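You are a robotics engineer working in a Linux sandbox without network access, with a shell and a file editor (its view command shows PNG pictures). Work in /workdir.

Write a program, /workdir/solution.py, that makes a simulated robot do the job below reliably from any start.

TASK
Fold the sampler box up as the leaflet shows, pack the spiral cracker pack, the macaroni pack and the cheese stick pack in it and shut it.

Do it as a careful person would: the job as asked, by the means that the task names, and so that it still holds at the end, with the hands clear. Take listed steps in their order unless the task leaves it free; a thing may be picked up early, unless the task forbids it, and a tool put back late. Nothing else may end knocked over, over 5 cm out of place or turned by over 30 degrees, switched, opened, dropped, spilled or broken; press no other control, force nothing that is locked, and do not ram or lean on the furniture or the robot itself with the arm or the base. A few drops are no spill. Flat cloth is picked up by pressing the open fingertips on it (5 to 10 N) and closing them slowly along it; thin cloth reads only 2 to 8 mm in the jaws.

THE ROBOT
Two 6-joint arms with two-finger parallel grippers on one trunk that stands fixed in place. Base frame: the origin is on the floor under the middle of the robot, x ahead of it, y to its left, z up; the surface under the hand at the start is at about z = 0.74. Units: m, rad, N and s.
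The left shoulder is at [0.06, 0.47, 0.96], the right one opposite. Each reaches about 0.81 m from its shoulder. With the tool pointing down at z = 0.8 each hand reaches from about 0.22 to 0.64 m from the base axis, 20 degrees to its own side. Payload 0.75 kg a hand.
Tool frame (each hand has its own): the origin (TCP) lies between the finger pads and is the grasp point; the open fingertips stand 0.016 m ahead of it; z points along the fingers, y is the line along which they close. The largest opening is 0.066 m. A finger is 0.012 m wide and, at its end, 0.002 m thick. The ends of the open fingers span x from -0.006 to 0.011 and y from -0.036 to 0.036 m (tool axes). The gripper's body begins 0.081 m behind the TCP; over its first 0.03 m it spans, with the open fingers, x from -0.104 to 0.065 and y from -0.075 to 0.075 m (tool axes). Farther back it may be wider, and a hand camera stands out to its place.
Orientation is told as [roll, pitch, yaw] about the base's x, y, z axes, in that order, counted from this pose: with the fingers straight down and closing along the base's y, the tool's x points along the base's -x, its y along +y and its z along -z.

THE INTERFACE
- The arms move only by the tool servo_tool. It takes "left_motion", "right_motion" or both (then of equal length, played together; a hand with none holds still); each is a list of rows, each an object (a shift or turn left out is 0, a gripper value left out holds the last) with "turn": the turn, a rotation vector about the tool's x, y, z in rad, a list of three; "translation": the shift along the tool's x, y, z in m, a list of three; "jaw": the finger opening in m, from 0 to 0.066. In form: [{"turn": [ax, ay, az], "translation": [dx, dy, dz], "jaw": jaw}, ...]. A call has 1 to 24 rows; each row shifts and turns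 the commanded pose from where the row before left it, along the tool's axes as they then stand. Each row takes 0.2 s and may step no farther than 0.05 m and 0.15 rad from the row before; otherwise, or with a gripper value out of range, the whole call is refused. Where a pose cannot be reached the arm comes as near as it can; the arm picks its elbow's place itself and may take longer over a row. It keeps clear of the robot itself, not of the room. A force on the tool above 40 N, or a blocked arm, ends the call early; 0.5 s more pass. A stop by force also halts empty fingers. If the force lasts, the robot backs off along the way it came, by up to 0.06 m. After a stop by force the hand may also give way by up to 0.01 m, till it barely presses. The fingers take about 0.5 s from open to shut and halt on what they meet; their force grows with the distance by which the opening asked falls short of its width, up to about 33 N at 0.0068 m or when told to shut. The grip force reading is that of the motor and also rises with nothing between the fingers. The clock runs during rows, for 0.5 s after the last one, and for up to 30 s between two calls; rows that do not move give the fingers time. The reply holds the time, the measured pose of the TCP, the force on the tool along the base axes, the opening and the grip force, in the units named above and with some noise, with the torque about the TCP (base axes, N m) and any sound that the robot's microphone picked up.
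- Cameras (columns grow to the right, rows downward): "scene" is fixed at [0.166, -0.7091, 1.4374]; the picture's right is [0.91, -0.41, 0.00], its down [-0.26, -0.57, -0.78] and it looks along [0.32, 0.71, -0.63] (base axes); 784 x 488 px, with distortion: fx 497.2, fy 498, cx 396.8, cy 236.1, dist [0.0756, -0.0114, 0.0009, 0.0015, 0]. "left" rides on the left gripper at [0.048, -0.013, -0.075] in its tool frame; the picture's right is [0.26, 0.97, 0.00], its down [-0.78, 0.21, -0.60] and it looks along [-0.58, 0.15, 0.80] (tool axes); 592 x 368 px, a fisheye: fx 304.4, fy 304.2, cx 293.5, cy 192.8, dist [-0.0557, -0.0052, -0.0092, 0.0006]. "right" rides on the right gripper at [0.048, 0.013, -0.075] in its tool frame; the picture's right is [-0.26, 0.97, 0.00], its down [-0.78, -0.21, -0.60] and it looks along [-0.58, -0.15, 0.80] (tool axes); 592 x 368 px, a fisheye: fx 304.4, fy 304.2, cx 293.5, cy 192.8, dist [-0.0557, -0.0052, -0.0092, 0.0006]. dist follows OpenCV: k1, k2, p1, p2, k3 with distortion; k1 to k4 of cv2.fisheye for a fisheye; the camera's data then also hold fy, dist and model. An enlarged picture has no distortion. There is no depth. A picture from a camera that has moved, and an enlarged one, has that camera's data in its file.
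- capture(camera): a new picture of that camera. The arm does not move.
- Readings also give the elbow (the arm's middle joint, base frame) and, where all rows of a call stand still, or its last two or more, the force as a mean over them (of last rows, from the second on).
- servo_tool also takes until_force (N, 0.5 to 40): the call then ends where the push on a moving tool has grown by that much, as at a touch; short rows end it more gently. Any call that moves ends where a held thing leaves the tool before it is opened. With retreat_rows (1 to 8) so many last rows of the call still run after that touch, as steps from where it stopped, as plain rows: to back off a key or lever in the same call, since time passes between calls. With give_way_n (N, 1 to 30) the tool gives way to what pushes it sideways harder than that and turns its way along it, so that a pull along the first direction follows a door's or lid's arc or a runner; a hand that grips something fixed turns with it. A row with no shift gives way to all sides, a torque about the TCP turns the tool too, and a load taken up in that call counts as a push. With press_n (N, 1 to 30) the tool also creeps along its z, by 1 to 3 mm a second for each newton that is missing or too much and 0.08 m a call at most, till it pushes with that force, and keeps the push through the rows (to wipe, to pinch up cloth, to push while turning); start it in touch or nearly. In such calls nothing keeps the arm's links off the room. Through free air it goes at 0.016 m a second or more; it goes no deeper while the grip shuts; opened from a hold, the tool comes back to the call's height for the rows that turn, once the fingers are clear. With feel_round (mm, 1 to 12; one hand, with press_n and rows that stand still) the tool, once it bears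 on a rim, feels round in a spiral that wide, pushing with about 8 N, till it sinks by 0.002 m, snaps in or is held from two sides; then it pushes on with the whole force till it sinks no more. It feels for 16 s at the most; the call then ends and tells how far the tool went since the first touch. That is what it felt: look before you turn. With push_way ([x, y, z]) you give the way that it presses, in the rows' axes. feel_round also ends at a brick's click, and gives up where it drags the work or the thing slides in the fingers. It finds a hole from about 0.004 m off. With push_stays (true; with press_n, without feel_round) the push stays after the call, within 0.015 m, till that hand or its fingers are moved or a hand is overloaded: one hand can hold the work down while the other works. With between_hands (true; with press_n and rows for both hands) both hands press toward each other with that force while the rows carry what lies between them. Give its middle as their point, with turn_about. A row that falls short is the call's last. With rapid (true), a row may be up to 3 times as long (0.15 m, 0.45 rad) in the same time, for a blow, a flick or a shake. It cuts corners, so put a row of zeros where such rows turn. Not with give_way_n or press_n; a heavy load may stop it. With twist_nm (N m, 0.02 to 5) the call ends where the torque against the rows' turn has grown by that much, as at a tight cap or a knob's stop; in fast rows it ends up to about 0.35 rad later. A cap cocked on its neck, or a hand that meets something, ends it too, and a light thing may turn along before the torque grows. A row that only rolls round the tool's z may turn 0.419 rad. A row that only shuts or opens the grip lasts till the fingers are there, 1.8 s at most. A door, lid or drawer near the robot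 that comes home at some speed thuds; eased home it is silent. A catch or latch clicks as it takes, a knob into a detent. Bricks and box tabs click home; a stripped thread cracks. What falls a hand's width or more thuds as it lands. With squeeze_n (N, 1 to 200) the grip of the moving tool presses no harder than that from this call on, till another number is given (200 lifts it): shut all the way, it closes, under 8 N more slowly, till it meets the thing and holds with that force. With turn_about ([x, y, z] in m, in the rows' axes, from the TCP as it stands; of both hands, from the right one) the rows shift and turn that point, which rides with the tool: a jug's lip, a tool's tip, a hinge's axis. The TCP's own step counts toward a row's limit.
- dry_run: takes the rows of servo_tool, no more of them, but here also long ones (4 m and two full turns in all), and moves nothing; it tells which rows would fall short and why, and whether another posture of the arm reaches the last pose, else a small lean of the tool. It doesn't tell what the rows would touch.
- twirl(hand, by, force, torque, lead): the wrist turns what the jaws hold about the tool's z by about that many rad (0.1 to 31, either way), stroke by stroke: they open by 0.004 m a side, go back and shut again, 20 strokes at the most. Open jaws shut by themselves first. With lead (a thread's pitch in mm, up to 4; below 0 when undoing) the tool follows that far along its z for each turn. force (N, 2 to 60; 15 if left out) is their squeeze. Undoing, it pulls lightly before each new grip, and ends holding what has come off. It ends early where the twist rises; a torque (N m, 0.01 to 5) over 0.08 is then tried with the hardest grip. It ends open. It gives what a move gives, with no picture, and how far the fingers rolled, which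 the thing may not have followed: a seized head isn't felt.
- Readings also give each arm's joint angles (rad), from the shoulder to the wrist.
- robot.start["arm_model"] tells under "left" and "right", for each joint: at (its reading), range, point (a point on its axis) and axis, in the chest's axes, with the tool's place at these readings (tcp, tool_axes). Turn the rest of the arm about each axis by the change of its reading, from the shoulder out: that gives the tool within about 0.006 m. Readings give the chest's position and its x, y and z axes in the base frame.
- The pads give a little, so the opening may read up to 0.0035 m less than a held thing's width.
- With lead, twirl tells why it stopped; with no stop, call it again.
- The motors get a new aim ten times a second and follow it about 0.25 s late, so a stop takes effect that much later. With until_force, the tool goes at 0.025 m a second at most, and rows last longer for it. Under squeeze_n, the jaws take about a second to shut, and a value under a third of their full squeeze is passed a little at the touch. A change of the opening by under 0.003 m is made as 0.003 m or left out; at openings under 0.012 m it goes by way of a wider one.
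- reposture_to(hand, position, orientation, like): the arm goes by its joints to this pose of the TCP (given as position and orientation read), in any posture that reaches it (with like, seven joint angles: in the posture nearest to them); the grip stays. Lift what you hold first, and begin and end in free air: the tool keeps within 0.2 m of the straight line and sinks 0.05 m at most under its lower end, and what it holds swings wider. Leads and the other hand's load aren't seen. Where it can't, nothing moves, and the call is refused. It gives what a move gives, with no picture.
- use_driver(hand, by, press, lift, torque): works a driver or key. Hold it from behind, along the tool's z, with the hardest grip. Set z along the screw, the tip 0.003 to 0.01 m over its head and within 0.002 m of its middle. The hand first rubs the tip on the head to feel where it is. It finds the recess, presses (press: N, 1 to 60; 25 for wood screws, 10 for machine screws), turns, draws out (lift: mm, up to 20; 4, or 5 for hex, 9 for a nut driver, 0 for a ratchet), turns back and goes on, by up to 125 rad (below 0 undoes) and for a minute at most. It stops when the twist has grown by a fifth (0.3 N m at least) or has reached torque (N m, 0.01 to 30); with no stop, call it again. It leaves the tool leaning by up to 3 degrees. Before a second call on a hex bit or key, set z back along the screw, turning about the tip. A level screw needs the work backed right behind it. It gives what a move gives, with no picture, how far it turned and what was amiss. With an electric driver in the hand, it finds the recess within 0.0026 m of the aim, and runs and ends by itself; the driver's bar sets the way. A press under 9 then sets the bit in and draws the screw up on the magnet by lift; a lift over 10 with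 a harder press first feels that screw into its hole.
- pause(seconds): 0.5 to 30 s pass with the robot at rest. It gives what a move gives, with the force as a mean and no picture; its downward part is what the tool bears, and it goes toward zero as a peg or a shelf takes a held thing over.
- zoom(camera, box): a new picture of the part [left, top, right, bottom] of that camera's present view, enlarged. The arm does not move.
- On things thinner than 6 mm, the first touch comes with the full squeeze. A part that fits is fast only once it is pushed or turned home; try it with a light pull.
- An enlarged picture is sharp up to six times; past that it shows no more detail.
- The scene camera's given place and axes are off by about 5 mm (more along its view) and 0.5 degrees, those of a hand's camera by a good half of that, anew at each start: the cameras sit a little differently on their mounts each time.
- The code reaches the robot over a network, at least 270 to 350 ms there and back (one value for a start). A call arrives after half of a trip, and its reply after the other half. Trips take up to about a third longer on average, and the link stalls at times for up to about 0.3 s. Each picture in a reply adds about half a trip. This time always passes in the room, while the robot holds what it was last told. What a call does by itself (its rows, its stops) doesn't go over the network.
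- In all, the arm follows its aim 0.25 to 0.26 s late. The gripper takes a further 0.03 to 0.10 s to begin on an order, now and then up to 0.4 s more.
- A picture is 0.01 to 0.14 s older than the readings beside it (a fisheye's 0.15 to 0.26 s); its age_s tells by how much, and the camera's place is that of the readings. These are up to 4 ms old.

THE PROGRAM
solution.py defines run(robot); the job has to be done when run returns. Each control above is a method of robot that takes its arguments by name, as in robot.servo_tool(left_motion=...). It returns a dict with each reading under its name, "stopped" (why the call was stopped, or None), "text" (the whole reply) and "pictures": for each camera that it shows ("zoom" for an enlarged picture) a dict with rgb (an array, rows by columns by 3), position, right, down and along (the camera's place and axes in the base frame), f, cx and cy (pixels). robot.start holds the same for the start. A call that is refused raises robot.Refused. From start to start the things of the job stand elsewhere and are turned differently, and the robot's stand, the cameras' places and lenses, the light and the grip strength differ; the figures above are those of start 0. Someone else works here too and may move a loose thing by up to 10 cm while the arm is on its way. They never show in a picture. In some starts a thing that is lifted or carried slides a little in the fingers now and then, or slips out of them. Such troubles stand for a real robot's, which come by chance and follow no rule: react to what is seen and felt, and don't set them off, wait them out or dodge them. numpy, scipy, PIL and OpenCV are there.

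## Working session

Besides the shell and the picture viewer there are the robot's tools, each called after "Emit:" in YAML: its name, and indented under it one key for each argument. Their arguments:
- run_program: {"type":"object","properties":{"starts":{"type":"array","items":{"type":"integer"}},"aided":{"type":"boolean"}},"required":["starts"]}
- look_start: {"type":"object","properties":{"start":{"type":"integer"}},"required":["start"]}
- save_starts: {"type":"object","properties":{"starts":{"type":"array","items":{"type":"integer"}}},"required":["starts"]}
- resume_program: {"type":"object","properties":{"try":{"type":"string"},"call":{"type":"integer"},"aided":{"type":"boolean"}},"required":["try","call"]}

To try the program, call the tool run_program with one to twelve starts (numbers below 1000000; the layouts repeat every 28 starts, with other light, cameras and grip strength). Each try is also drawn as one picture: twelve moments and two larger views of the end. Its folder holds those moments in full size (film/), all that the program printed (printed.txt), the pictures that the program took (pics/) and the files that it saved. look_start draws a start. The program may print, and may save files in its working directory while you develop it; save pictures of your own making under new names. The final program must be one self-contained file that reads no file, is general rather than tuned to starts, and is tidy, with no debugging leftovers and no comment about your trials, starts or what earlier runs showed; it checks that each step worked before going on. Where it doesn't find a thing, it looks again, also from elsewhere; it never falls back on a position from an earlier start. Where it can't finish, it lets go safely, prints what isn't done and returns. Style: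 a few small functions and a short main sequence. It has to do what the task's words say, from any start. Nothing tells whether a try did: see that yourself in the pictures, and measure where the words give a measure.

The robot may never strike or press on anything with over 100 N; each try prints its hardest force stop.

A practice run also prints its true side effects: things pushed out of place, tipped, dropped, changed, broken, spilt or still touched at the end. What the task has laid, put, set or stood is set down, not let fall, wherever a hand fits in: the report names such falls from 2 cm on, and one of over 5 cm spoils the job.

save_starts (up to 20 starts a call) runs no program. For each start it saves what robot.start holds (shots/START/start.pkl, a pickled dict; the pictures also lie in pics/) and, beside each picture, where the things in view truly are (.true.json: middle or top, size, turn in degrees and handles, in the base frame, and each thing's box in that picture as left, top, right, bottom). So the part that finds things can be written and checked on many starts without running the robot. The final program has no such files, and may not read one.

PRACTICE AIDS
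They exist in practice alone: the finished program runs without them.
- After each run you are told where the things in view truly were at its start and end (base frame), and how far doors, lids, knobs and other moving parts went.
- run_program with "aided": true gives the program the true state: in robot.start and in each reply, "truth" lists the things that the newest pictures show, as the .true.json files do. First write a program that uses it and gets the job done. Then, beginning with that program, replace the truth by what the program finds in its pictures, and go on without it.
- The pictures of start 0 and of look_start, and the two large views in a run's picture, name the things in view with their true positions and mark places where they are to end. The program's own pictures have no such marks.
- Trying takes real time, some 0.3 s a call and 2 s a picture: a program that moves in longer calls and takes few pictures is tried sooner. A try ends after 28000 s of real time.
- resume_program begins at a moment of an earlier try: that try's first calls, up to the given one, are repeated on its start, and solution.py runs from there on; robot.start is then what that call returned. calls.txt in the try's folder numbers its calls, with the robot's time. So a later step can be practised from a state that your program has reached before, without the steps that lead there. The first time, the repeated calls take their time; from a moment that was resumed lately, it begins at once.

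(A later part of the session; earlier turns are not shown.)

```bash
cd /workdir && ls && wc src/* && ls dev runs | head -120
```

```text
dev
pics
runs
shots
solution.py
src
start0
  188   915  6697 src/1_model.py
  262  1661 13341 src/2_robot.py
  289  2021 15465 src/3_vision.py
  316  1853 14005 src/4_moves.py
  392  2296 16934 src/5_steps.py
 1447  8746 66442 total
dev:
L.py
b.sh
col.py
core.py
e1.py
e2.py
e3.py
fake.py
l.sh
lib0.py
lib1.py
m.py
rect.py
steps.py
steps_054.py
t1.py
t10.py
t11.py
t12.py
t2.py
t3.py
t4.py
t5.py
t6.py
t7.py
t8.py
t9.py

runs:
003_start0
004_start0
005_start0
006_start16
006_start23
007_start23
008_start13
009_start13
010_start13
011_start13
012_start13
013_start13
014_start13
015_start13
016_start13
017_start13
018_start13
019_start13
020_start13
021_start13
022_start13
023_start13
024_start13
025_start13
026_start13
027_start13
028_start0
028_start2
029_start0
029_start2
030_start13
031_start13
032_start13
033_start13
034_start13
035_start13
036_start13
037_start13
038_start13
039_start13
040_start13
041_start13
042_start13
043_start13
044_start13
045_start13
046_start13
047_start13
048_start13
049_start13
050_start13
051_start13
052_start13
053_start13
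054_start13
055_start13
```

```bash
cd /workdir && cat src/1_model.py src/2_robot.py
```

```text
"""Fold the sampler box up as its leaflet shows, pack the three snack packs in it and shut it.

Poses are 4x4 matrices in metres; a hand's pose is that of its fingertips.  Points on the box and jaw openings
are in millimetres and crease angles in degrees.  In the box's frame u runs across it, away from the robot,
v toward its front wall and z up.

Card springs back to about 0.6 of the angle it was held at, so every wall is bent well past upright.  The lid has
no catch: its flap is left springy and holds it shut from inside the front wall.
"""
import cv2
import numpy as np
from numpy import radians
from numpy.linalg import inv, norm
from scipy.spatial.distance import cdist
from scipy.spatial.transform import Rotation

TABLE = 0.74
TIP = 0.016
U, V, Z = np.eye(3)
DOWN = np.diag([-1.0, 1.0, -1.0])


class Trouble(Exception):
    """A step did not come out as it should."""


def require(condition, trouble):
    if not condition:
        raise Trouble(trouble)


# ---------------------------------------------------------------------------------------------- geometry

def vec(*values):
    return np.array(values, float)


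def unit(v):
    return v / norm(v)


def polar(degrees):
    return vec(np.cos(radians(degrees)), np.sin(radians(degrees)))


def rotation(turn):
    return cv2.Rodrigues(np.asarray(turn, float))[0]


def spin(degrees):
    return rotation(Z * radians(degrees))


def lean(u=0, v=0):
    """The fingers' direction when the wrist leans by these angles toward +u and +v."""
    return unit(vec(-np.tan(radians(u)), -np.tan(radians(v)), -1))


def axes(z, y):
    y = unit(y - z * (y @ z))
    return np.column_stack([np.cross(y, z), y, z])


def rigid(position, R=np.eye(3)):
    T = np.eye(4)
    T[:3, :3], T[:3, 3] = R, position
    return T


def about(point, turn):
    R = rotation(turn)
    return rigid(point - R @ point, R)


def apply(T, points):
    return np.asarray(points) @ T[:3, :3].T + T[:3, 3]


def gap(T, S):
    """The shift and turn that lead from pose S to pose T."""
    return np.r_[T[:3, 3] - S[:3, 3], Rotation.from_matrix(T[:3, :3] @ S[:3, :3].T).as_rotvec()]


def nudge(T, step):
    return rigid(T[:3, 3] + step[:3], rotation(step[3:]) @ T[:3, :3])


def moved(T, z, along=vec(0, 0, 0)):
    """Pose T raised by z and shifted by along, in millimetres."""
    return rigid(T[:3, 3] + (along + z * Z) / 1000, T[:3, :3])


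def lying(place, height=0.0):
    """The pose of a thing that lies on the table at place = (x, y, yaw in radians)."""
    return rigid(vec(place[0], place[1], TABLE + height), rotation(Z * place[2]))


def grid(*ranges):
    return np.stack(np.meshgrid(*ranges, indexing='ij'), -1).astype(float)


# ---------------------------------------------------------------------------------------------- the things

def mirrored(outline):
    return [(-u, v) for u, v in outline[::-1]]


def symmetric(half):
    return half + mirrored(half)


SIDE = [(86.5, -78.4), (138, -78.4), (138, 78.4), (86.5, 78.4)]
FRONT_EAR = [(89.5, 78.4), (136.1, 78.4), (136.1, 117.3), (126, 138), (89.5, 138)]
BACK_EAR = [(89.5, -137), (126, -137), (136.1, -117), (136.1, -78.4), (89.5, -78.4)]
WING = [(82.6, -279.3), (125.3, -262.8), (125.3, -186.3), (119, -173.3), (112, -161.2), (103, -149.8),
        (91, -140.6), (82.6, -139.5)]
INNER = [(83.3, 139.5), (80.4, 188.4), (64, 188.4), (63, 191.4), (31, 191.4), (30, 188.4)]
PANELS = {  # parent, a point on the crease, the crease's axis, counter-clockwise outline on the flat blank
    'base': (None, (0, 0), (1, 0), symmetric([(86.5, -81.5), (86.5, 81.5)])),
    'far side': ('base', (86.5, 0), (0, -1), SIDE),
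    'near side': ('base', (-86.5, 0), (0, 1), mirrored(SIDE)),
    'far front ear': ('far side', (0, 78.4), (1, 0), FRONT_EAR),
    'near front ear': ('near side', (0, 78.4), (1, 0), mirrored(FRONT_EAR)),
    'far back ear': ('far side', (0, -78.4), (-1, 0), BACK_EAR),
    'near back ear': ('near side', (0, -78.4), (-1, 0), mirrored(BACK_EAR)),
    'front wall': ('base', (0, 81.5), (1, 0), symmetric([(86.5, 81.5), (86.5, 132.5)])),
    'wall top': ('front wall', (0, 132.5), (1, 0), symmetric([(83.3, 132.5), (83.3, 139.5)])),
    'inner wall': ('wall top', (0, 139.5), (1, 0), symmetric(INNER)),
    'back wall': ('base', (0, -81.5), (-1, 0), symmetric([(86.5, -132.5), (86.5, -81.5)])),
    'lid': ('back wall', (0, -132.5), (-1, 0), symmetric([(82.6, -286), (82.6, -132.5)])),
    'far wing': ('lid', (82, 0), (0, -1), WING),
    'near wing': ('lid', (-82, 0), (0, 1), mirrored(WING)),
    'flap': ('lid', (0, -285.6), (-1, 0), symmetric([(65.5, -328.5), (77.4, -286)])),
}
OUTWARD = {'far': 1, 'near': -1}
WORK_X, WORK_Y = 0.386, 0.025  # where both hands reach every crease
PACK_V = -12
LABELS = {'spiral cracker pack': 0, 'macaroni pack': 1, 'cheese stick pack': 2}
PACK_POINTS = grid(np.linspace(-19, 19, 3), np.linspace(-52, 52, 7), [0, 28]).reshape(-1, 3) / 1000


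def chain(name):
    """A panel and the panels that it hangs on."""
    return [name] + chain(PANELS[name][0]) if name else []


def folded(name, angles):
    """The transform that takes a panel's points from the flat blank to the folded box."""
    parent, point, axis, _ = PANELS[name]
    if parent is None:
        return np.eye(4)
    return folded(parent, angles) @ about(vec(*point, 1.5), vec(*axis, 0) * radians(angles.get(name, 0)))


def panel_point(name, angles, *point):
    return apply(folded(name, angles), vec(*point))


def rim(outline, spacing=5):
    """Points all round an outline with their outward normals, and which of them lie clear of its corners."""
    points, normals, clear = [], [], []
    for a, b in zip(np.array(outline), np.roll(outline, -1, 0)):
        length, (tu, tv) = norm(b - a), unit(b - a)
        for d in np.linspace(0, length, int(length / spacing) + 1, endpoint=False):
            points.append((a[0] + tu * d, a[1] + tv * d, 0))
            normals.append((tv, -tu, 0))
            clear.append(3 < d < length - 3)
    return np.array(points), np.array(normals), np.array(clear)


RIMS = {name: rim(panel[3]) for name, panel in PANELS.items()}


def panel_pose(place, angles, name):
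    """The transform from a panel's points on the flat blank (mm) to the room (m)."""
    return lying(place) @ np.diag([0.001, 0.001, 0.001, 1]) @ folded(name, angles)


def box_points(place, angles):
    """Points spread over all panels."""
    spread = []
    for name, (points, _, _) in RIMS.items():
        middle = points.mean(0)
        rings = [middle + (points[::every] - middle) * size for size, every in ((1, 2), (0.7, 4), (0.35, 8))]
        spread.append(apply(panel_pose(place, angles, name), np.vstack(rings) + 3 * Z))
    return np.vstack(spread)


# ---------------------------------------------------------------------------------------------- the robot

STIFFNESS = vec(90, 165, 185, 60, 135, 28)
STICTION = vec(4.2, 10.8, 8.7, 4, 3, 5) / 1000
JOINTS = [0, 1, 3, 4, 5, 6]
HAND_BODY = [((-22, -75, -125), (22, 75, -91)), ((20, -30, -112), (66, 30, -80)),
             ((-108, -25, -160), (0, 25, -107)), ((-32, -30, -230), (32, 30, -125))]
HELD_PACK = ((-60, -22, -20), (60, 22, 22))
BLOCK_POINTS = grid([0, 0.5, 1], np.linspace(0, 1, 5), [0, 1]).reshape(-1, 3)


class Arm:
    """One arm: its kinematics, corrected by calibration, and its moves."""

    def __init__(self, rig, name, start):
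        model, chest = start['arm_model'][name], np.array(start['chest position'])
        self.rig, self.name, self.side = rig, name, 1 if name == 'left' else -1
        self.zero = np.array(model['at'])[JOINTS]
        self.limits = np.array(model['range'])[JOINTS]
        self.points = np.array(model['point'])[JOINTS] + chest
        self.axes = np.array([unit(np.array(model['axis'][j])) for j in JOINTS])
        self.tool = rigid(model['tcp'] + chest, Rotation.from_matrix(np.transpose(model['tool_axes'])).as_matrix())
        self.errors = np.zeros(18)  # joint offsets, the pose of the arm's foot, the pose of its camera
        self.holds, self.loaded = None, False
        self.read(start)
        self.restart()

    @property
    def other(self):
        return self.rig.right if self.side > 0 else self.rig.left

    def read(self, reply):
        value = lambda key: reply[f'{self.name}_{key}']
        self.q = np.array(value('joint angles'))[JOINTS]
        self.reading = rigid(value('position'), Rotation.from_euler('xyz', value('orientation')).as_matrix() @ DOWN)
        self.force = np.array(reply.get(f'{self.name}_mean force', value('ft_force')))
        self.width, self.grip = 1000 * value('gripper_width'), value('grasp_force')

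    def restart(self):
        """Take the present readings as the commanded state."""
        self.command, self.sent, self.aim = self.reading, self.q, self.q
        self.push, self.bias, self.heading = np.zeros(3), np.zeros(6), np.zeros(6)

    def forward(self, q, errors=None):
        """The TCP's pose and the joints' axes and points: as read, or with errors as they truly are."""
        R, t, joint_axes, joint_points = np.eye(3), np.zeros(3), [], []
        if errors is not None:
            q, R = q + errors[:6], rotation(errors[9:12])
            t = self.points[1] - R @ self.points[1] + errors[6:9]
        for axis, point, angle in zip(self.axes, self.points, q - self.zero):
            joint_axes.append(R @ axis)
            joint_points.append(R @ point + t)
            turn = rotation(axis * angle)
            t, R = t + R @ (point - turn @ point), R @ turn
        return rigid(t, R) @ self.tool, np.array(joint_axes), np.array(joint_points)

    def tip(self, q=None):
        return self.forward(self.q if q is None else q, self.errors)[0] @ rigid(TIP * Z)

    def inverse(self, T, q):
        """Joint angles near q for the fingertip pose T, and by how much they miss it."""
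        T = T @ rigid(-TIP * Z)
        for _ in range(40):
            S, joint_axes, joint_points = self.forward(q, self.errors)
            miss = np.r_[T[:3, 3] - S[:3, 3], 0.2 * cv2.Rodrigues(T[:3, :3] @ S[:3, :3].T)[0].ravel()]
            if norm(miss) < 5e-5:
                break
            J = np.c_[np.cross(joint_axes, S[:3, 3] - joint_points), 0.2 * joint_axes].T
            step = J.T @ np.linalg.solve(J @ J.T + 2e-5 * np.eye(6), miss)
            q = np.clip(q + step * min(1, 0.4 / np.abs(step).max()), *(self.limits + (0.04, -0.04)).T)
        return q, norm(miss)

    def posture(self, T):
        """Joint angles for T with the wrist unflipped, or None."""
        if norm(apply(T, -0.2 * Z) - self.points[1]) < 0.66:
            for roll in (0, -2, 2):
                q, miss = self.inverse(T, vec(0.7, 0.6, 1.4, 0, 0.9, roll))
                if miss < 0.001 and q[4] > 0:
                    return q
        return None

    def at_ease(self, T, room=0.012, jaw=66, things=None):
        """Joint angles for T if it lies well within reach and has that much room, or None."""
        q = self.posture(T)
        if q is None or q[2] < 0.45 or q[4] < 0.3 or abs(q[3]) > 1.5 or abs(q[5]) > 2.8:
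            return None
        return q if self.clearance(q, jaw, things) > room else None

    def blocks(self, jaw):
        """Low and high corners of blocks that enclose the hand, in the fingertips' frame."""
        blocks = HAND_BODY + [HELD_PACK] * self.loaded
        for depth in (10, 30, 50, 70, 90):
            x, y = min(5 + 0.27 * depth, 25), jaw / 2 + min(2 + 0.4 * depth, 26)
            blocks.append(((-x, -y, -depth), (x, y, min(0, 20 - depth))))
        return np.array(blocks) / 1000

    def body(self, q, jaw):
        """Points on the hand, points along the forearm, and a function for the hand's distance from points."""
        T, _, joints = self.forward(q, self.errors)
        T = T @ rigid(TIP * Z)
        low, high = self.blocks(jaw).transpose(1, 0, 2)

        def distance(points):
            local = apply(inv(T), points)[:, None]
            return norm(np.maximum(0, np.maximum(low - local, local - high)), axis=2).min()

        hand = apply(T, (low[:, None] + BLOCK_POINTS * (high - low)[:, None]).reshape(-1, 3))
        return hand, np.linspace(joints[2], joints[4], 8), distance

    def clearance(self, q, jaw=66, things=None):
        """The arm's distance from the room, the robot's stand, the other arm and, if given, the table and things."""
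        hand, forearm, distance = self.body(q, jaw)
        other_hand, other_forearm, other_distance = self.other.body(self.other.q, self.other.width)
        gaps = [self.rig.room(hand).min(), self.rig.room(forearm).min() - 0.04,
                np.maximum(hand[:, 0] - 0.185, hand[:, 2] - 0.84).min(),
                distance(other_hand) - 0.008, other_distance(hand) - 0.008,
                distance(other_forearm) - 0.043, other_distance(forearm) - 0.043,
                norm(forearm[:, None] - other_forearm, axis=2).min() - 0.078]
        if things is not None:
            gaps += [distance(things), hand[:, 2].min() - TABLE - 0.02]
        return min(gaps)

    def between(self, start, end):
        """Joint rows from start to end, each short enough for one row of servo_tool."""
        count = 1
        while True:
            rows = np.linspace(start, end, count + 1)
            poses = [self.forward(q)[0] for q in rows]
            steps = np.array([gap(a, b) for a, b in zip(poses, poses[1:])])
            excess = max(norm(steps[:, :3], axis=1).max() / 0.032, norm(steps[:, 3:], axis=1).max() / 0.115,
                         np.abs(end - start).max() / count / 0.2)
            if excess <= 1:
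                return list(rows[1:])
            count = max(count + 1, int(count * excess))

    def plan(self, way, step=28):
        """Joint rows along straight lines through way points: a pose, (pose, jaw) or (pose, jaw, force).

        The force, a vector or a number for straight down, is made by aiming the soft joints beyond the pose.
        """
        q, S, push, rows = self.aim, self.tip(self.aim), self.push, []
        for point in way:
            T, jaw, force = (point, None, 0) if isinstance(point, np.ndarray) else (*point, 0)[:3]
            force, leg = -force * Z if np.isscalar(force) else force, gap(T, S)
            count = int(np.ceil(max(1, norm(leg[:3]) * 1000 / step, norm(leg[3:]) / 0.11, norm(force - push) / 10)))
            for share in np.arange(1, count + 1) / count:
                pose = nudge(S, leg * share)
                q, miss = self.inverse(pose, q)
                require(miss < 0.005, f'a pose is out of the {self.name} arm\'s reach')
                _, joint_axes, joint_points = self.forward(q, self.errors)
                torques = np.cross(joint_axes, pose[:3, 3] - joint_points) @ (push + (force - push) * share)
                rows.append((q + self.bias + torques / STIFFNESS, jaw))
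            S, push = T, force
        self.aim, self.push = q, push
        return rows

    def row(self, q, jaw):
        """The servo_tool row to q, overshot by each joint's friction."""
        self.heading = np.clip(self.heading + (q - self.sent) / 0.002, -1, 1)
        T = self.forward(q + STICTION * self.heading)[0]
        step = gap(inv(self.command) @ T, np.eye(4)).tolist()
        self.command, self.sent = T, q
        return {'translation': step[:3], 'turn': step[3:], **({} if jaw is None else {'jaw': float(jaw) / 1000})}

    def go(self, way, step=28, **options):
        self.rig.play({self: self.plan(way, step)}, **options)

    def travel(self, T, jaw=None):
        """Move through free air to T, by the lowest of a few routes that keeps clear of everything."""
        end, things = self.posture(T), self.rig.things()
        require(end is not None, f'a pose is out of the {self.name} arm\'s reach')
        room = lambda q: self.clearance(q, max(self.width, jaw or 0), things)
        need, up = min(0.018, room(self.aim) - 0.002, room(end) - 0.002), vec(0, -0.35, 0.2, 0, 0.15, 0)
        routes = []
        for via in ([], [(self.aim + end) / 2 + 0.6 * up], *([self.aim + k * up, end + k * up] for k in (0.6, 1.3, 2))):
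            corners = [self.aim, *via, end]
            rows = sum((self.between(a, b) for a, b in zip(corners, corners[1:])), [])
            routes.append((min(map(room, rows)), rows))
            if routes[-1][0] >= need:
                break
        rows = max(routes, key=lambda route: route[0])[1]
        self.aim, self.push = end, np.zeros(3)
        self.rig.play({self: [(q + self.bias, jaw) for q in rows + rows[-1:]]})

    def settle(self, within=1.2):
        """Correct the command till the readings agree with the aim."""
        for _ in range(3):
            miss = gap(self.tip(self.aim), self.tip())
            if norm(miss[:3]) * 1000 < within and norm(miss[3:]) < 0.015:
                break
            change = 0.8 * np.clip(self.aim - self.q, -0.04, 0.04)
            self.bias = self.bias + change
            self.rig.play({self: [(self.sent + change, None)]})


class Rig:
    """The robot and what it knows of the table, the box and the packs."""

    def __init__(self, robot):
        self.robot, self.heard = robot, ''
        self.left, self.right = self.arms = [Arm(self, name, robot.start) for name in ('left', 'right')]
        self.colours = {}  # the table's colour in each camera
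        self.edge = self.ends = self.leaflet = None  # the table's near edge and ends; the leaflet's foot and ends
        self.place, self.angles, self.disturbed = None, dict.fromkeys(PANELS, 0.0), set()
        self.packs = {}

    @property
    def box(self):
        return lying(self.place)

    def pose(self, point, z, y, jaw=0):
        """The hand pose in the box's frame that has the finger on the +y side at point."""
        R = axes(z, y)
        return self.box @ rigid((vec(*point) - R[:, 1] * jaw / 2) / 1000, R)

    def disturb(self, expected):
        """Note the angles at which creases should now come to rest; they count as unknown till they are seen."""
        self.angles.update(expected)
        self.disturbed.update(expected)

    def things(self):
        return np.vstack([box_points(self.place, self.angles)] + [apply(T, PACK_POINTS) for T in self.packs.values()])

    def room(self, points):
        """How far points lie from the leaflet and from the wall behind the table."""
        x, y, z = points.T
        foot, right, left = self.leaflet
        sheet = np.maximum(foot - 0.005 + 0.25 * np.minimum(z - TABLE, 0.35) - x, np.maximum(y - left, right - y))
        return np.minimum(sheet, self.edge + 0.435 - x)

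    def take(self, reply):
        self.heard = reply['text']
        for arm in self.arms:
            arm.read(reply)
        return reply

    def pause(self, seconds):
        self.take(self.robot.pause(seconds=seconds))

    def play(self, plans, **options):
        """Send each arm's joint rows, together."""
        rows = {}
        for arm, plan in plans.items():
            starts = [arm.sent] + [q for q, _ in plan]
            rows[arm] = [(p, jaw) for start, (q, jaw) in zip(starts, plan) for p in arm.between(start, q)]
        count = max(map(len, rows.values()))
        rows = {arm: plan + plan[-1:] * (count - len(plan)) for arm, plan in rows.items()}
        for first in range(0, count, 24):
            motion = {f'{arm.name}_motion': [arm.row(*r) for r in plan[first:first + 24]] for arm, plan in rows.items()}
            stopped = self.take(self.robot.servo_tool(**motion, **options))['stopped']
            if stopped and 'left the tool' in stopped:
                done = first + int(stopped.split('row ')[1].split()[0]) - 1
                rest = {arm: rows[arm][done:] if arm in rows else [(arm.sent, None)] for arm in self.arms}
                for arm in self.arms:
                    arm.command, arm.sent = arm.reading, arm.q
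                return self.play(rest, **options)
            if stopped or 'short' in self.heard:
                for arm in self.arms if stopped else rows:
                    arm.restart()
                raise Trouble(stopped or 'an arm fell short of its pose')
```

```bash
cd /workdir && cat src/3_vision.py
```

```text
# ---------------------------------------------------------------------------------------------- pictures

CARD = vec(0.27, -0.17)  # the card's chroma less the table's
ERROR_SPREAD = np.repeat([0.06, 0.004, 0.01, 0.003, 0.002, 0.005], [6, 3, 2, 1, 3, 3])


def chroma(rgb):
    """Log red and blue over green, which shading leaves unchanged."""
    rgb = rgb.astype(np.float32) + 1
    return np.log(rgb[..., [0, 2]] / rgb[..., 1:2])


def table_colour(rgb):
    """The table's chroma and brightness, from a picture that shows both table and card."""
    rgb = cv2.blur(rgb, (5, 5))
    rgb = rgb[(rgb[..., 1] > 70) & (rgb.max(2) < 245)]
    tints = chroma(rgb)
    counts, reds, blues = np.histogram2d(*tints.T, bins=100, range=[[-0.4, 0.6], [-0.8, 0.2]])
    counts = cv2.GaussianBlur(counts, (0, 0), 1.5)
    pairs = counts[:-27, 17:] * np.sqrt(counts[27:, :-17])
    i, j = np.unravel_index(pairs.argmax(), pairs.shape)
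    distance = norm(tints - vec(reds[i], blues[j + 17]) - 0.005, axis=1)
    return np.median(np.c_[tints, rgb[:, 1]][distance < max(0.04, distance.min() + 0.01)], 0)


def sample(image, pixels):
    flat = pixels.reshape(-1, 2).astype(np.float32)
    rows = np.resize(flat, (len(flat) // 1000 + 1, 1000, 2))
    return cv2.remap(image, rows, None, cv2.INTER_LINEAR).ravel()[:len(flat)].reshape(pixels.shape[:-1])


class View:
    """A new picture from an arm's camera or, with no arm, from the scene camera."""

    def __init__(self, rig, arm=None):
        name = arm.name if arm else 'scene'
        self.lens = rig.robot.capture(camera=name)['pictures'][name]
        self.arm, self.rgb = arm, self.lens['rgb']
        self.given = rigid(self.lens['position'], np.transpose([self.lens[k] for k in ('right', 'down', 'along')]))
        if arm:
            self.q, self.mount = arm.q, inv(arm.reading) @ self.given
        self.pose = self.camera(arm.errors if arm else np.zeros(6))
        self.paint(rig.colours[name] if name in rig.colours else table_colour(self.rgb))

    def camera(self, errors):
        if self.arm is None:
            return nudge(self.given, errors)
        return self.arm.forward(self.q, errors)[0] @ nudge(self.mount, errors[12:])

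    def paint(self, colour):
        """Work out where the picture shows card, table and other lit things."""
        smooth, green = cv2.blur(self.rgb, (3, 3)), self.rgb[..., 1].astype(np.float32)
        tint, share = chroma(smooth) - colour[:2], CARD / (CARD @ CARD)
        along, across = tint @ share, np.abs(tint @ unit(vec(-CARD[1], CARD[0])))
        self.colour, self.tint, self.bright = colour, tint, smooth[..., 1] / colour[2]
        self.card = ((np.abs(along - 1.15) < 0.5) & (across < 0.1) & (self.bright > 0.25)).astype(np.float32)
        self.table = ((np.abs(along) < 0.3) & (across < 0.08) & (self.bright > 0.35)).astype(np.float32)
        self.green = cv2.GaussianBlur(green, (0, 0), 0.7)
        self.brown = cv2.GaussianBlur(((chroma(self.rgb) - colour[:2]) @ share * green).astype(np.float32), (0, 0), 0.7)

    def project(self, points, pose=None):
        pose, k = self.pose if pose is None else pose, self.lens['dist']
        x, y, z = np.moveaxis(apply(inv(pose), points), -1, 0)
        r = np.hypot(x, y) + 1e-12
        if self.lens['model'] == 'fisheye':
            angle = np.minimum(np.arctan2(r, z), 1.4)
            scale = angle * np.polyval([k[3], k[2], k[1], k[0], 1], angle ** 2) / r
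            x, y = x * scale, y * scale
        else:
            x, y = x / np.maximum(z, r / 2), y / np.maximum(z, r / 2)
            r2 = x * x + y * y
            scale = np.polyval([k[4], k[1], k[0], 1], r2)
            x, y = (x * scale + 2 * k[2] * x * y + k[3] * (r2 + 2 * x * x),
                    y * scale + 2 * k[3] * x * y + k[2] * (r2 + 2 * y * y))
        return np.stack([self.lens['f'] * x + self.lens['cx'], self.lens['fy'] * y + self.lens['cy']], -1)

    def at(self, image, points):
        return sample(image, self.project(points))

    def shadow(self, place, angles, names):
        """Where the picture would show these panels."""
        mask = np.zeros(self.green.shape, np.uint8)
        for name in names:
            for face in (0, 3):
                pixels = self.project(apply(panel_pose(place, angles, name), RIMS[name][0] + face * Z))
                cv2.fillPoly(mask, [np.round(pixels * 16).astype(np.int32)], 1, shift=4)
        return mask.astype(np.float32)

    def contour(self, place, angles, names):
        """Those points of these panels' rims that have no card behind them, with their tangents and panels."""
        behind, points, tangents, owners = self.shadow(place, angles, PANELS), [], [], []
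        for name in names:
            T, (flat, normals, clear) = panel_pose(place, angles, name), RIMS[name]
            face = 3 * (apply(inv(T), self.pose[:3, 3])[2] > 1.5)
            P, N = apply(T, flat + face * Z), normals @ T[:3, :3].T * 1000
            along = np.cross(T[:3, 2] * 1000, N)
            pixels, outward, _ = self.edge_frames(P, along, N)
            size = self.lens['f'] * 0.001 / norm(P - self.pose[:3, 3], axis=1)[:, None]
            free = sum(sample(behind, pixels + outward * (2 + size * d)) for d in (3, 6)) == 0
            keep = clear & free & ((pixels > 12) & (pixels + 12 < self.green.shape[::-1])).all(1)
            points += list(P[keep])
            tangents += list(np.c_[along, N][keep])
            owners += [name] * keep.sum()
        return np.reshape(points, (-1, 3)), np.reshape(tangents, (-1, 6)), np.array(owners)

    def edge_frames(self, points, tangents, normals):
        """Edge points in the picture, with unit vectors across (outward) and along the edge."""
        pixels = self.project(points)
        along = self.project(points + tangents * 1e-3) - pixels
        along /= norm(along, axis=1)[:, None] + 1e-9
        across = along[:, ::-1] * (1, -1)
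        outward = self.project(points + normals * 1e-3) - pixels
        return pixels, across * np.sign((across * outward).sum(1))[:, None], along

    def edges(self, points, directions, reach):
        """Where card ends near each point: the pixels, their outward normals, and which were found."""
        pixels, outward, along = self.edge_frames(points, directions[:, :3], directions[:, 3:])
        offsets = np.arange(-reach - 8, reach + 8.1, 0.5)
        lines = pixels[:, None] + outward[:, None] * offsets[:, None]
        brown = sum(sample(self.brown, lines + along[:, None] * k) for k in (-1, 0, 1)) / 3
        green = sample(self.green, lines)
        share, i = brown / np.maximum(green, 30), np.arange(16, len(offsets) - 16)
        card = (np.abs(share[:, i - 6] - 1.05) < 0.4) & (np.abs(share[:, i - 12] - 1.05) < 0.4) & (green[:, i - 8] > 35)
        table = (share[:, i + 12] < 0.45) & (np.maximum(green[:, i + 12], green[:, i + 16]) > 0.62 * green[:, i - 8])
        drop = brown[:, i - 2] - brown[:, i + 2]
        score = drop * (card & table) * (1 - 0.3 * np.abs(offsets[i]) / reach)
        n, best = np.arange(len(points)), np.clip(score.argmax(1), 1, len(i) - 2)
        before, peak, after = (drop[n, best + k] for k in (-1, 0, 1))
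        offset = offsets[i][best] + 0.5 * np.clip((before - after) / (2 * (before - 2 * peak + after) - 1e-6), -1, 1)
        return pixels + outward * offset[:, None], outward, score[n, best] > 0.2 * green[n, i[best] - 8] + 1


def jacobian(function, x, step=1e-5):
    value = function(x)
    return value, np.column_stack([(function(x + e * step) - value) / step for e in np.eye(len(x))])


def robust_fit(misses, prior, reach):
    """Least squares with outliers: the parameters, the data's information on them, and the misses that are left."""
    x = np.zeros(len(prior))
    for turn in range(5):
        miss, J = jacobian(misses, x)
        scale = max(0.4, reach / 5 * 0.7 ** turn)
        weight = 1 / (scale + miss ** 2 / scale) ** 2
        information = J.T @ (J * weight[:, None])
        x = x - np.linalg.solve(information + np.diag(prior ** -2), J.T @ (weight * miss) + x / prior ** 2)
    return x, information, misses(x)


def best_run(scores):
    """The sum, start and end of the stretch of scores that has the greatest sum."""
    total = np.r_[0, np.cumsum(scores)]
    end = np.argmax(total - np.minimum.accumulate(total))
    start = np.argmin(total[:end + 1])
    return total[end] - total[start], start, end - 1


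def measure_table(rig, views):
    """Find the table's near edge and its ends, and the foot of the leaflet that stands on it."""
    xs, ys = np.arange(0.1, 0.95, 0.002), np.arange(-0.8, 0.8, 0.004)
    cells = grid(xs, ys, [TABLE])[:, :, 0]
    table = sum(view.at(view.table, cells) for view in views)
    near = np.convolve(np.minimum(table.sum(1), 40) - 20, np.ones(220), 'valid').argmax()
    top = np.minimum(1, table + sum(view.at(view.card, cells) for view in views))
    _, right, left = best_run(top[near:near + 220].mean(0) - 0.3)
    rig.edge, rig.ends = xs[near], (ys[right], ys[left])
    _, right, left, foot = max(best_run(top[i - 4] - top[i + 4] - 0.4) + (i,) for i in range(near + 150, near + 200))
    rig.leaflet = xs[foot], ys[right], ys[left]


def rough_place(rig, views):
    """The place at which the box best covers the card that the views show."""
    size, reach = 0.004, 100
    cells = grid(np.arange(-0.1, 0.95, size), np.arange(-0.8, 0.8, size), [TABLE + 0.003])[:, :, 0]
    votes = sum(view.at(view.card - view.table, cells) for view in views)
    eye = views[0].pose[:3, 3]
    best = []
    for yaw in radians(np.arange(-54, 46, 3)):
        place = vec(*(eye if rig.place is None else rig.place)[:2], yaw)
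        shape = np.full((2 * reach + 1, 2 * reach + 1), -1, np.float32)
        for name in PANELS:
            rays = apply(panel_pose(place, rig.angles, name), RIMS[name][0]) - eye
            outline = (eye + rays * (TABLE - eye[2]) / rays[:, 2:])[:, :2] - place[:2]
            cv2.fillPoly(shape, [np.round((outline[:, ::-1] / size + reach) * 16).astype(np.int32)], 1, shift=4)
        match = cv2.filter2D(votes, -1, shape, borderType=cv2.BORDER_CONSTANT)
        best.append((match.max(), *cells.reshape(-1, 3)[match.argmax(), :2], yaw))
    return vec(*max(best)[1:])


def fit_camera(rig, view, reaches, spread=(0.02, 0.1)):
    """The camera's pose in the flat blank's frame, as its outline gives it, and that pose's weight; or None."""
    for reach in reaches:
        points, directions, _ = view.contour(rig.place, rig.angles, PANELS)
        if len(points) < 25:
            return None
        pixels, outward, found = view.edges(points, directions, reach)
        if found.sum() < 25:
            return None
        misses = lambda x: ((view.project(points, nudge(view.pose, x)) - pixels) * outward).sum(1)[found]
        step, information, left = robust_fit(misses, np.repeat(spread, 3), reach)
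        view.pose = nudge(view.pose, step)
    if (np.abs(left) < 0.8).sum() < max(25, 0.6 * len(left)):
        return None
    R = np.kron(np.eye(2), rig.box[:3, :3])
    scatter = inv(information / 3 + np.diag(np.repeat(spread, 3) ** -2) / 100) + np.diag(np.repeat([2e-4, 1e-3], 3) ** 2)
    return inv(rig.box) @ view.pose, R.T @ inv(scatter) @ R


def adjust(rig, fits):
    """Find the arms' errors and the blank's place that best explain the fitted camera poses; return the misfits."""
    slots = {rig.left: np.arange(18), rig.right: np.arange(18, 36), None: np.arange(36, 42)}
    prior = np.diag(np.r_[ERROR_SPREAD, ERROR_SPREAD, [0.007] * 6, [1e3] * 3] ** -2)
    x, misfits = np.r_[rig.left.errors, rig.right.errors, np.zeros(6), rig.place], {}
    for turn in range(6):
        H, gradient = prior.copy(), prior @ x
        for view, (pose, weight) in fits.items():
            used = np.r_[slots[view.arm], 42:45]
            miss, J = jacobian(lambda y: gap(inv(lying(y[-3:])) @ view.camera(y[:-3]), pose), x[used], 1e-6)
            misfits[view] = miss @ weight @ miss
            weight = weight / (1 + misfits[view] / (20 * 10 ** max(0, 3 - turn)))
            H[np.ix_(used, used)] += J.T @ weight @ J
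            gradient[used] += J.T @ weight @ miss
        x = x - np.linalg.solve(H, gradient)
    rig.left.errors, rig.right.errors, rig.place = x[:18], x[18:36], x[42:]
    for view in fits:
        view.pose = view.camera(x[slots[view.arm]])
    return misfits


def search_angles(rig, views):
    """Turn each disturbed crease to the angle at which the box best covers the card that the views show."""
    for name in [name for name in PANELS if name in rig.disturbed] * 2:
        moving = [panel for panel in PANELS if name in chain(panel)]
        still = set(PANELS) - set(moving)
        votes = [(view.card - view.table) * (1 - view.shadow(rig.place, rig.angles, still)) for view in views]

        def score(angle):
            shadows = [view.shadow(rig.place, {**rig.angles, name: angle}, moving) for view in views]
            return sum(map(np.vdot, votes, shadows)) - 2 * abs(angle - rig.angles[name])

        rig.angles[name] = max(np.arange(-48 if 'ear' in name else -3, 115, 3), key=score)


def fit_box(rig, views, loose=()):
    """Fit the box's place and the loose creases to its outline.  True if the views tell them well enough."""
    creases = list(PANELS)[1:]
    names = [name for name in PANELS if not rig.disturbed.intersection(chain(name)).difference(loose)]
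    prior = np.r_[0.01, 0.01, 0.05, [6 if name in loose else 1.5 for name in creases]]
    place, angles = rig.place, dict(rig.angles)
    for reach in (16, 8, 4, 3):
        edges = []
        for view in views:
            points, directions, owners = view.contour(place, angles, names)
            if len(points):
                pixels, outward, found = view.edges(points, directions, reach)
                motions = point_motions(place, angles, points[found], owners[found])
                edges.append((view, points[found], motions, pixels[found], outward[found]))
        if sum(len(edge[1]) for edge in edges) < 30:
            return False

        def misses(x):
            return np.concatenate([((view.project(points + motions @ x) - pixels) * outward).sum(1)
                                   for view, points, motions, pixels, outward in edges])

        step, information, left = robust_fit(misses, prior, reach)
        place = place + step[:3]
        angles.update({name: angles[name] + turn for name, turn in zip(creases, step[3:]) if name in loose})
    doubt = np.sqrt(np.diag(inv(information / 4 + np.diag(prior ** -2))))
    if (np.abs(left) < 1.2).sum() < max(30, 0.6 * len(left)) or (doubt[:3] > (0.0012, 0.0012, 0.008)).any():
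        return False
    rig.place, rig.angles = place, angles
    rig.disturbed -= {name for name, spread in zip(creases, doubt[3:]) if name in loose and spread < 2.5}
    return True


def point_motions(place, angles, points, owners):
    """How points on the panels move with the box's x, y and yaw and with each crease's angle."""
    motions = [np.tile(U, (len(points), 1)), np.tile(V, (len(points), 1)), np.cross(Z, points - lying(place)[:3, 3])]
    for name, (_, point, axis, _) in list(PANELS.items())[1:]:
        T = panel_pose(place, angles, name)
        turned = np.cross(T[:3, :3] @ vec(*axis, 0) * 1000, points - apply(T, vec(*point, 1.5))) * radians(1)
        motions.append(turned * np.array([name in chain(owner) for owner in owners])[:, None])
    return np.stack(motions, -1)


def fit_pack(rig, view, name):
    return None
```

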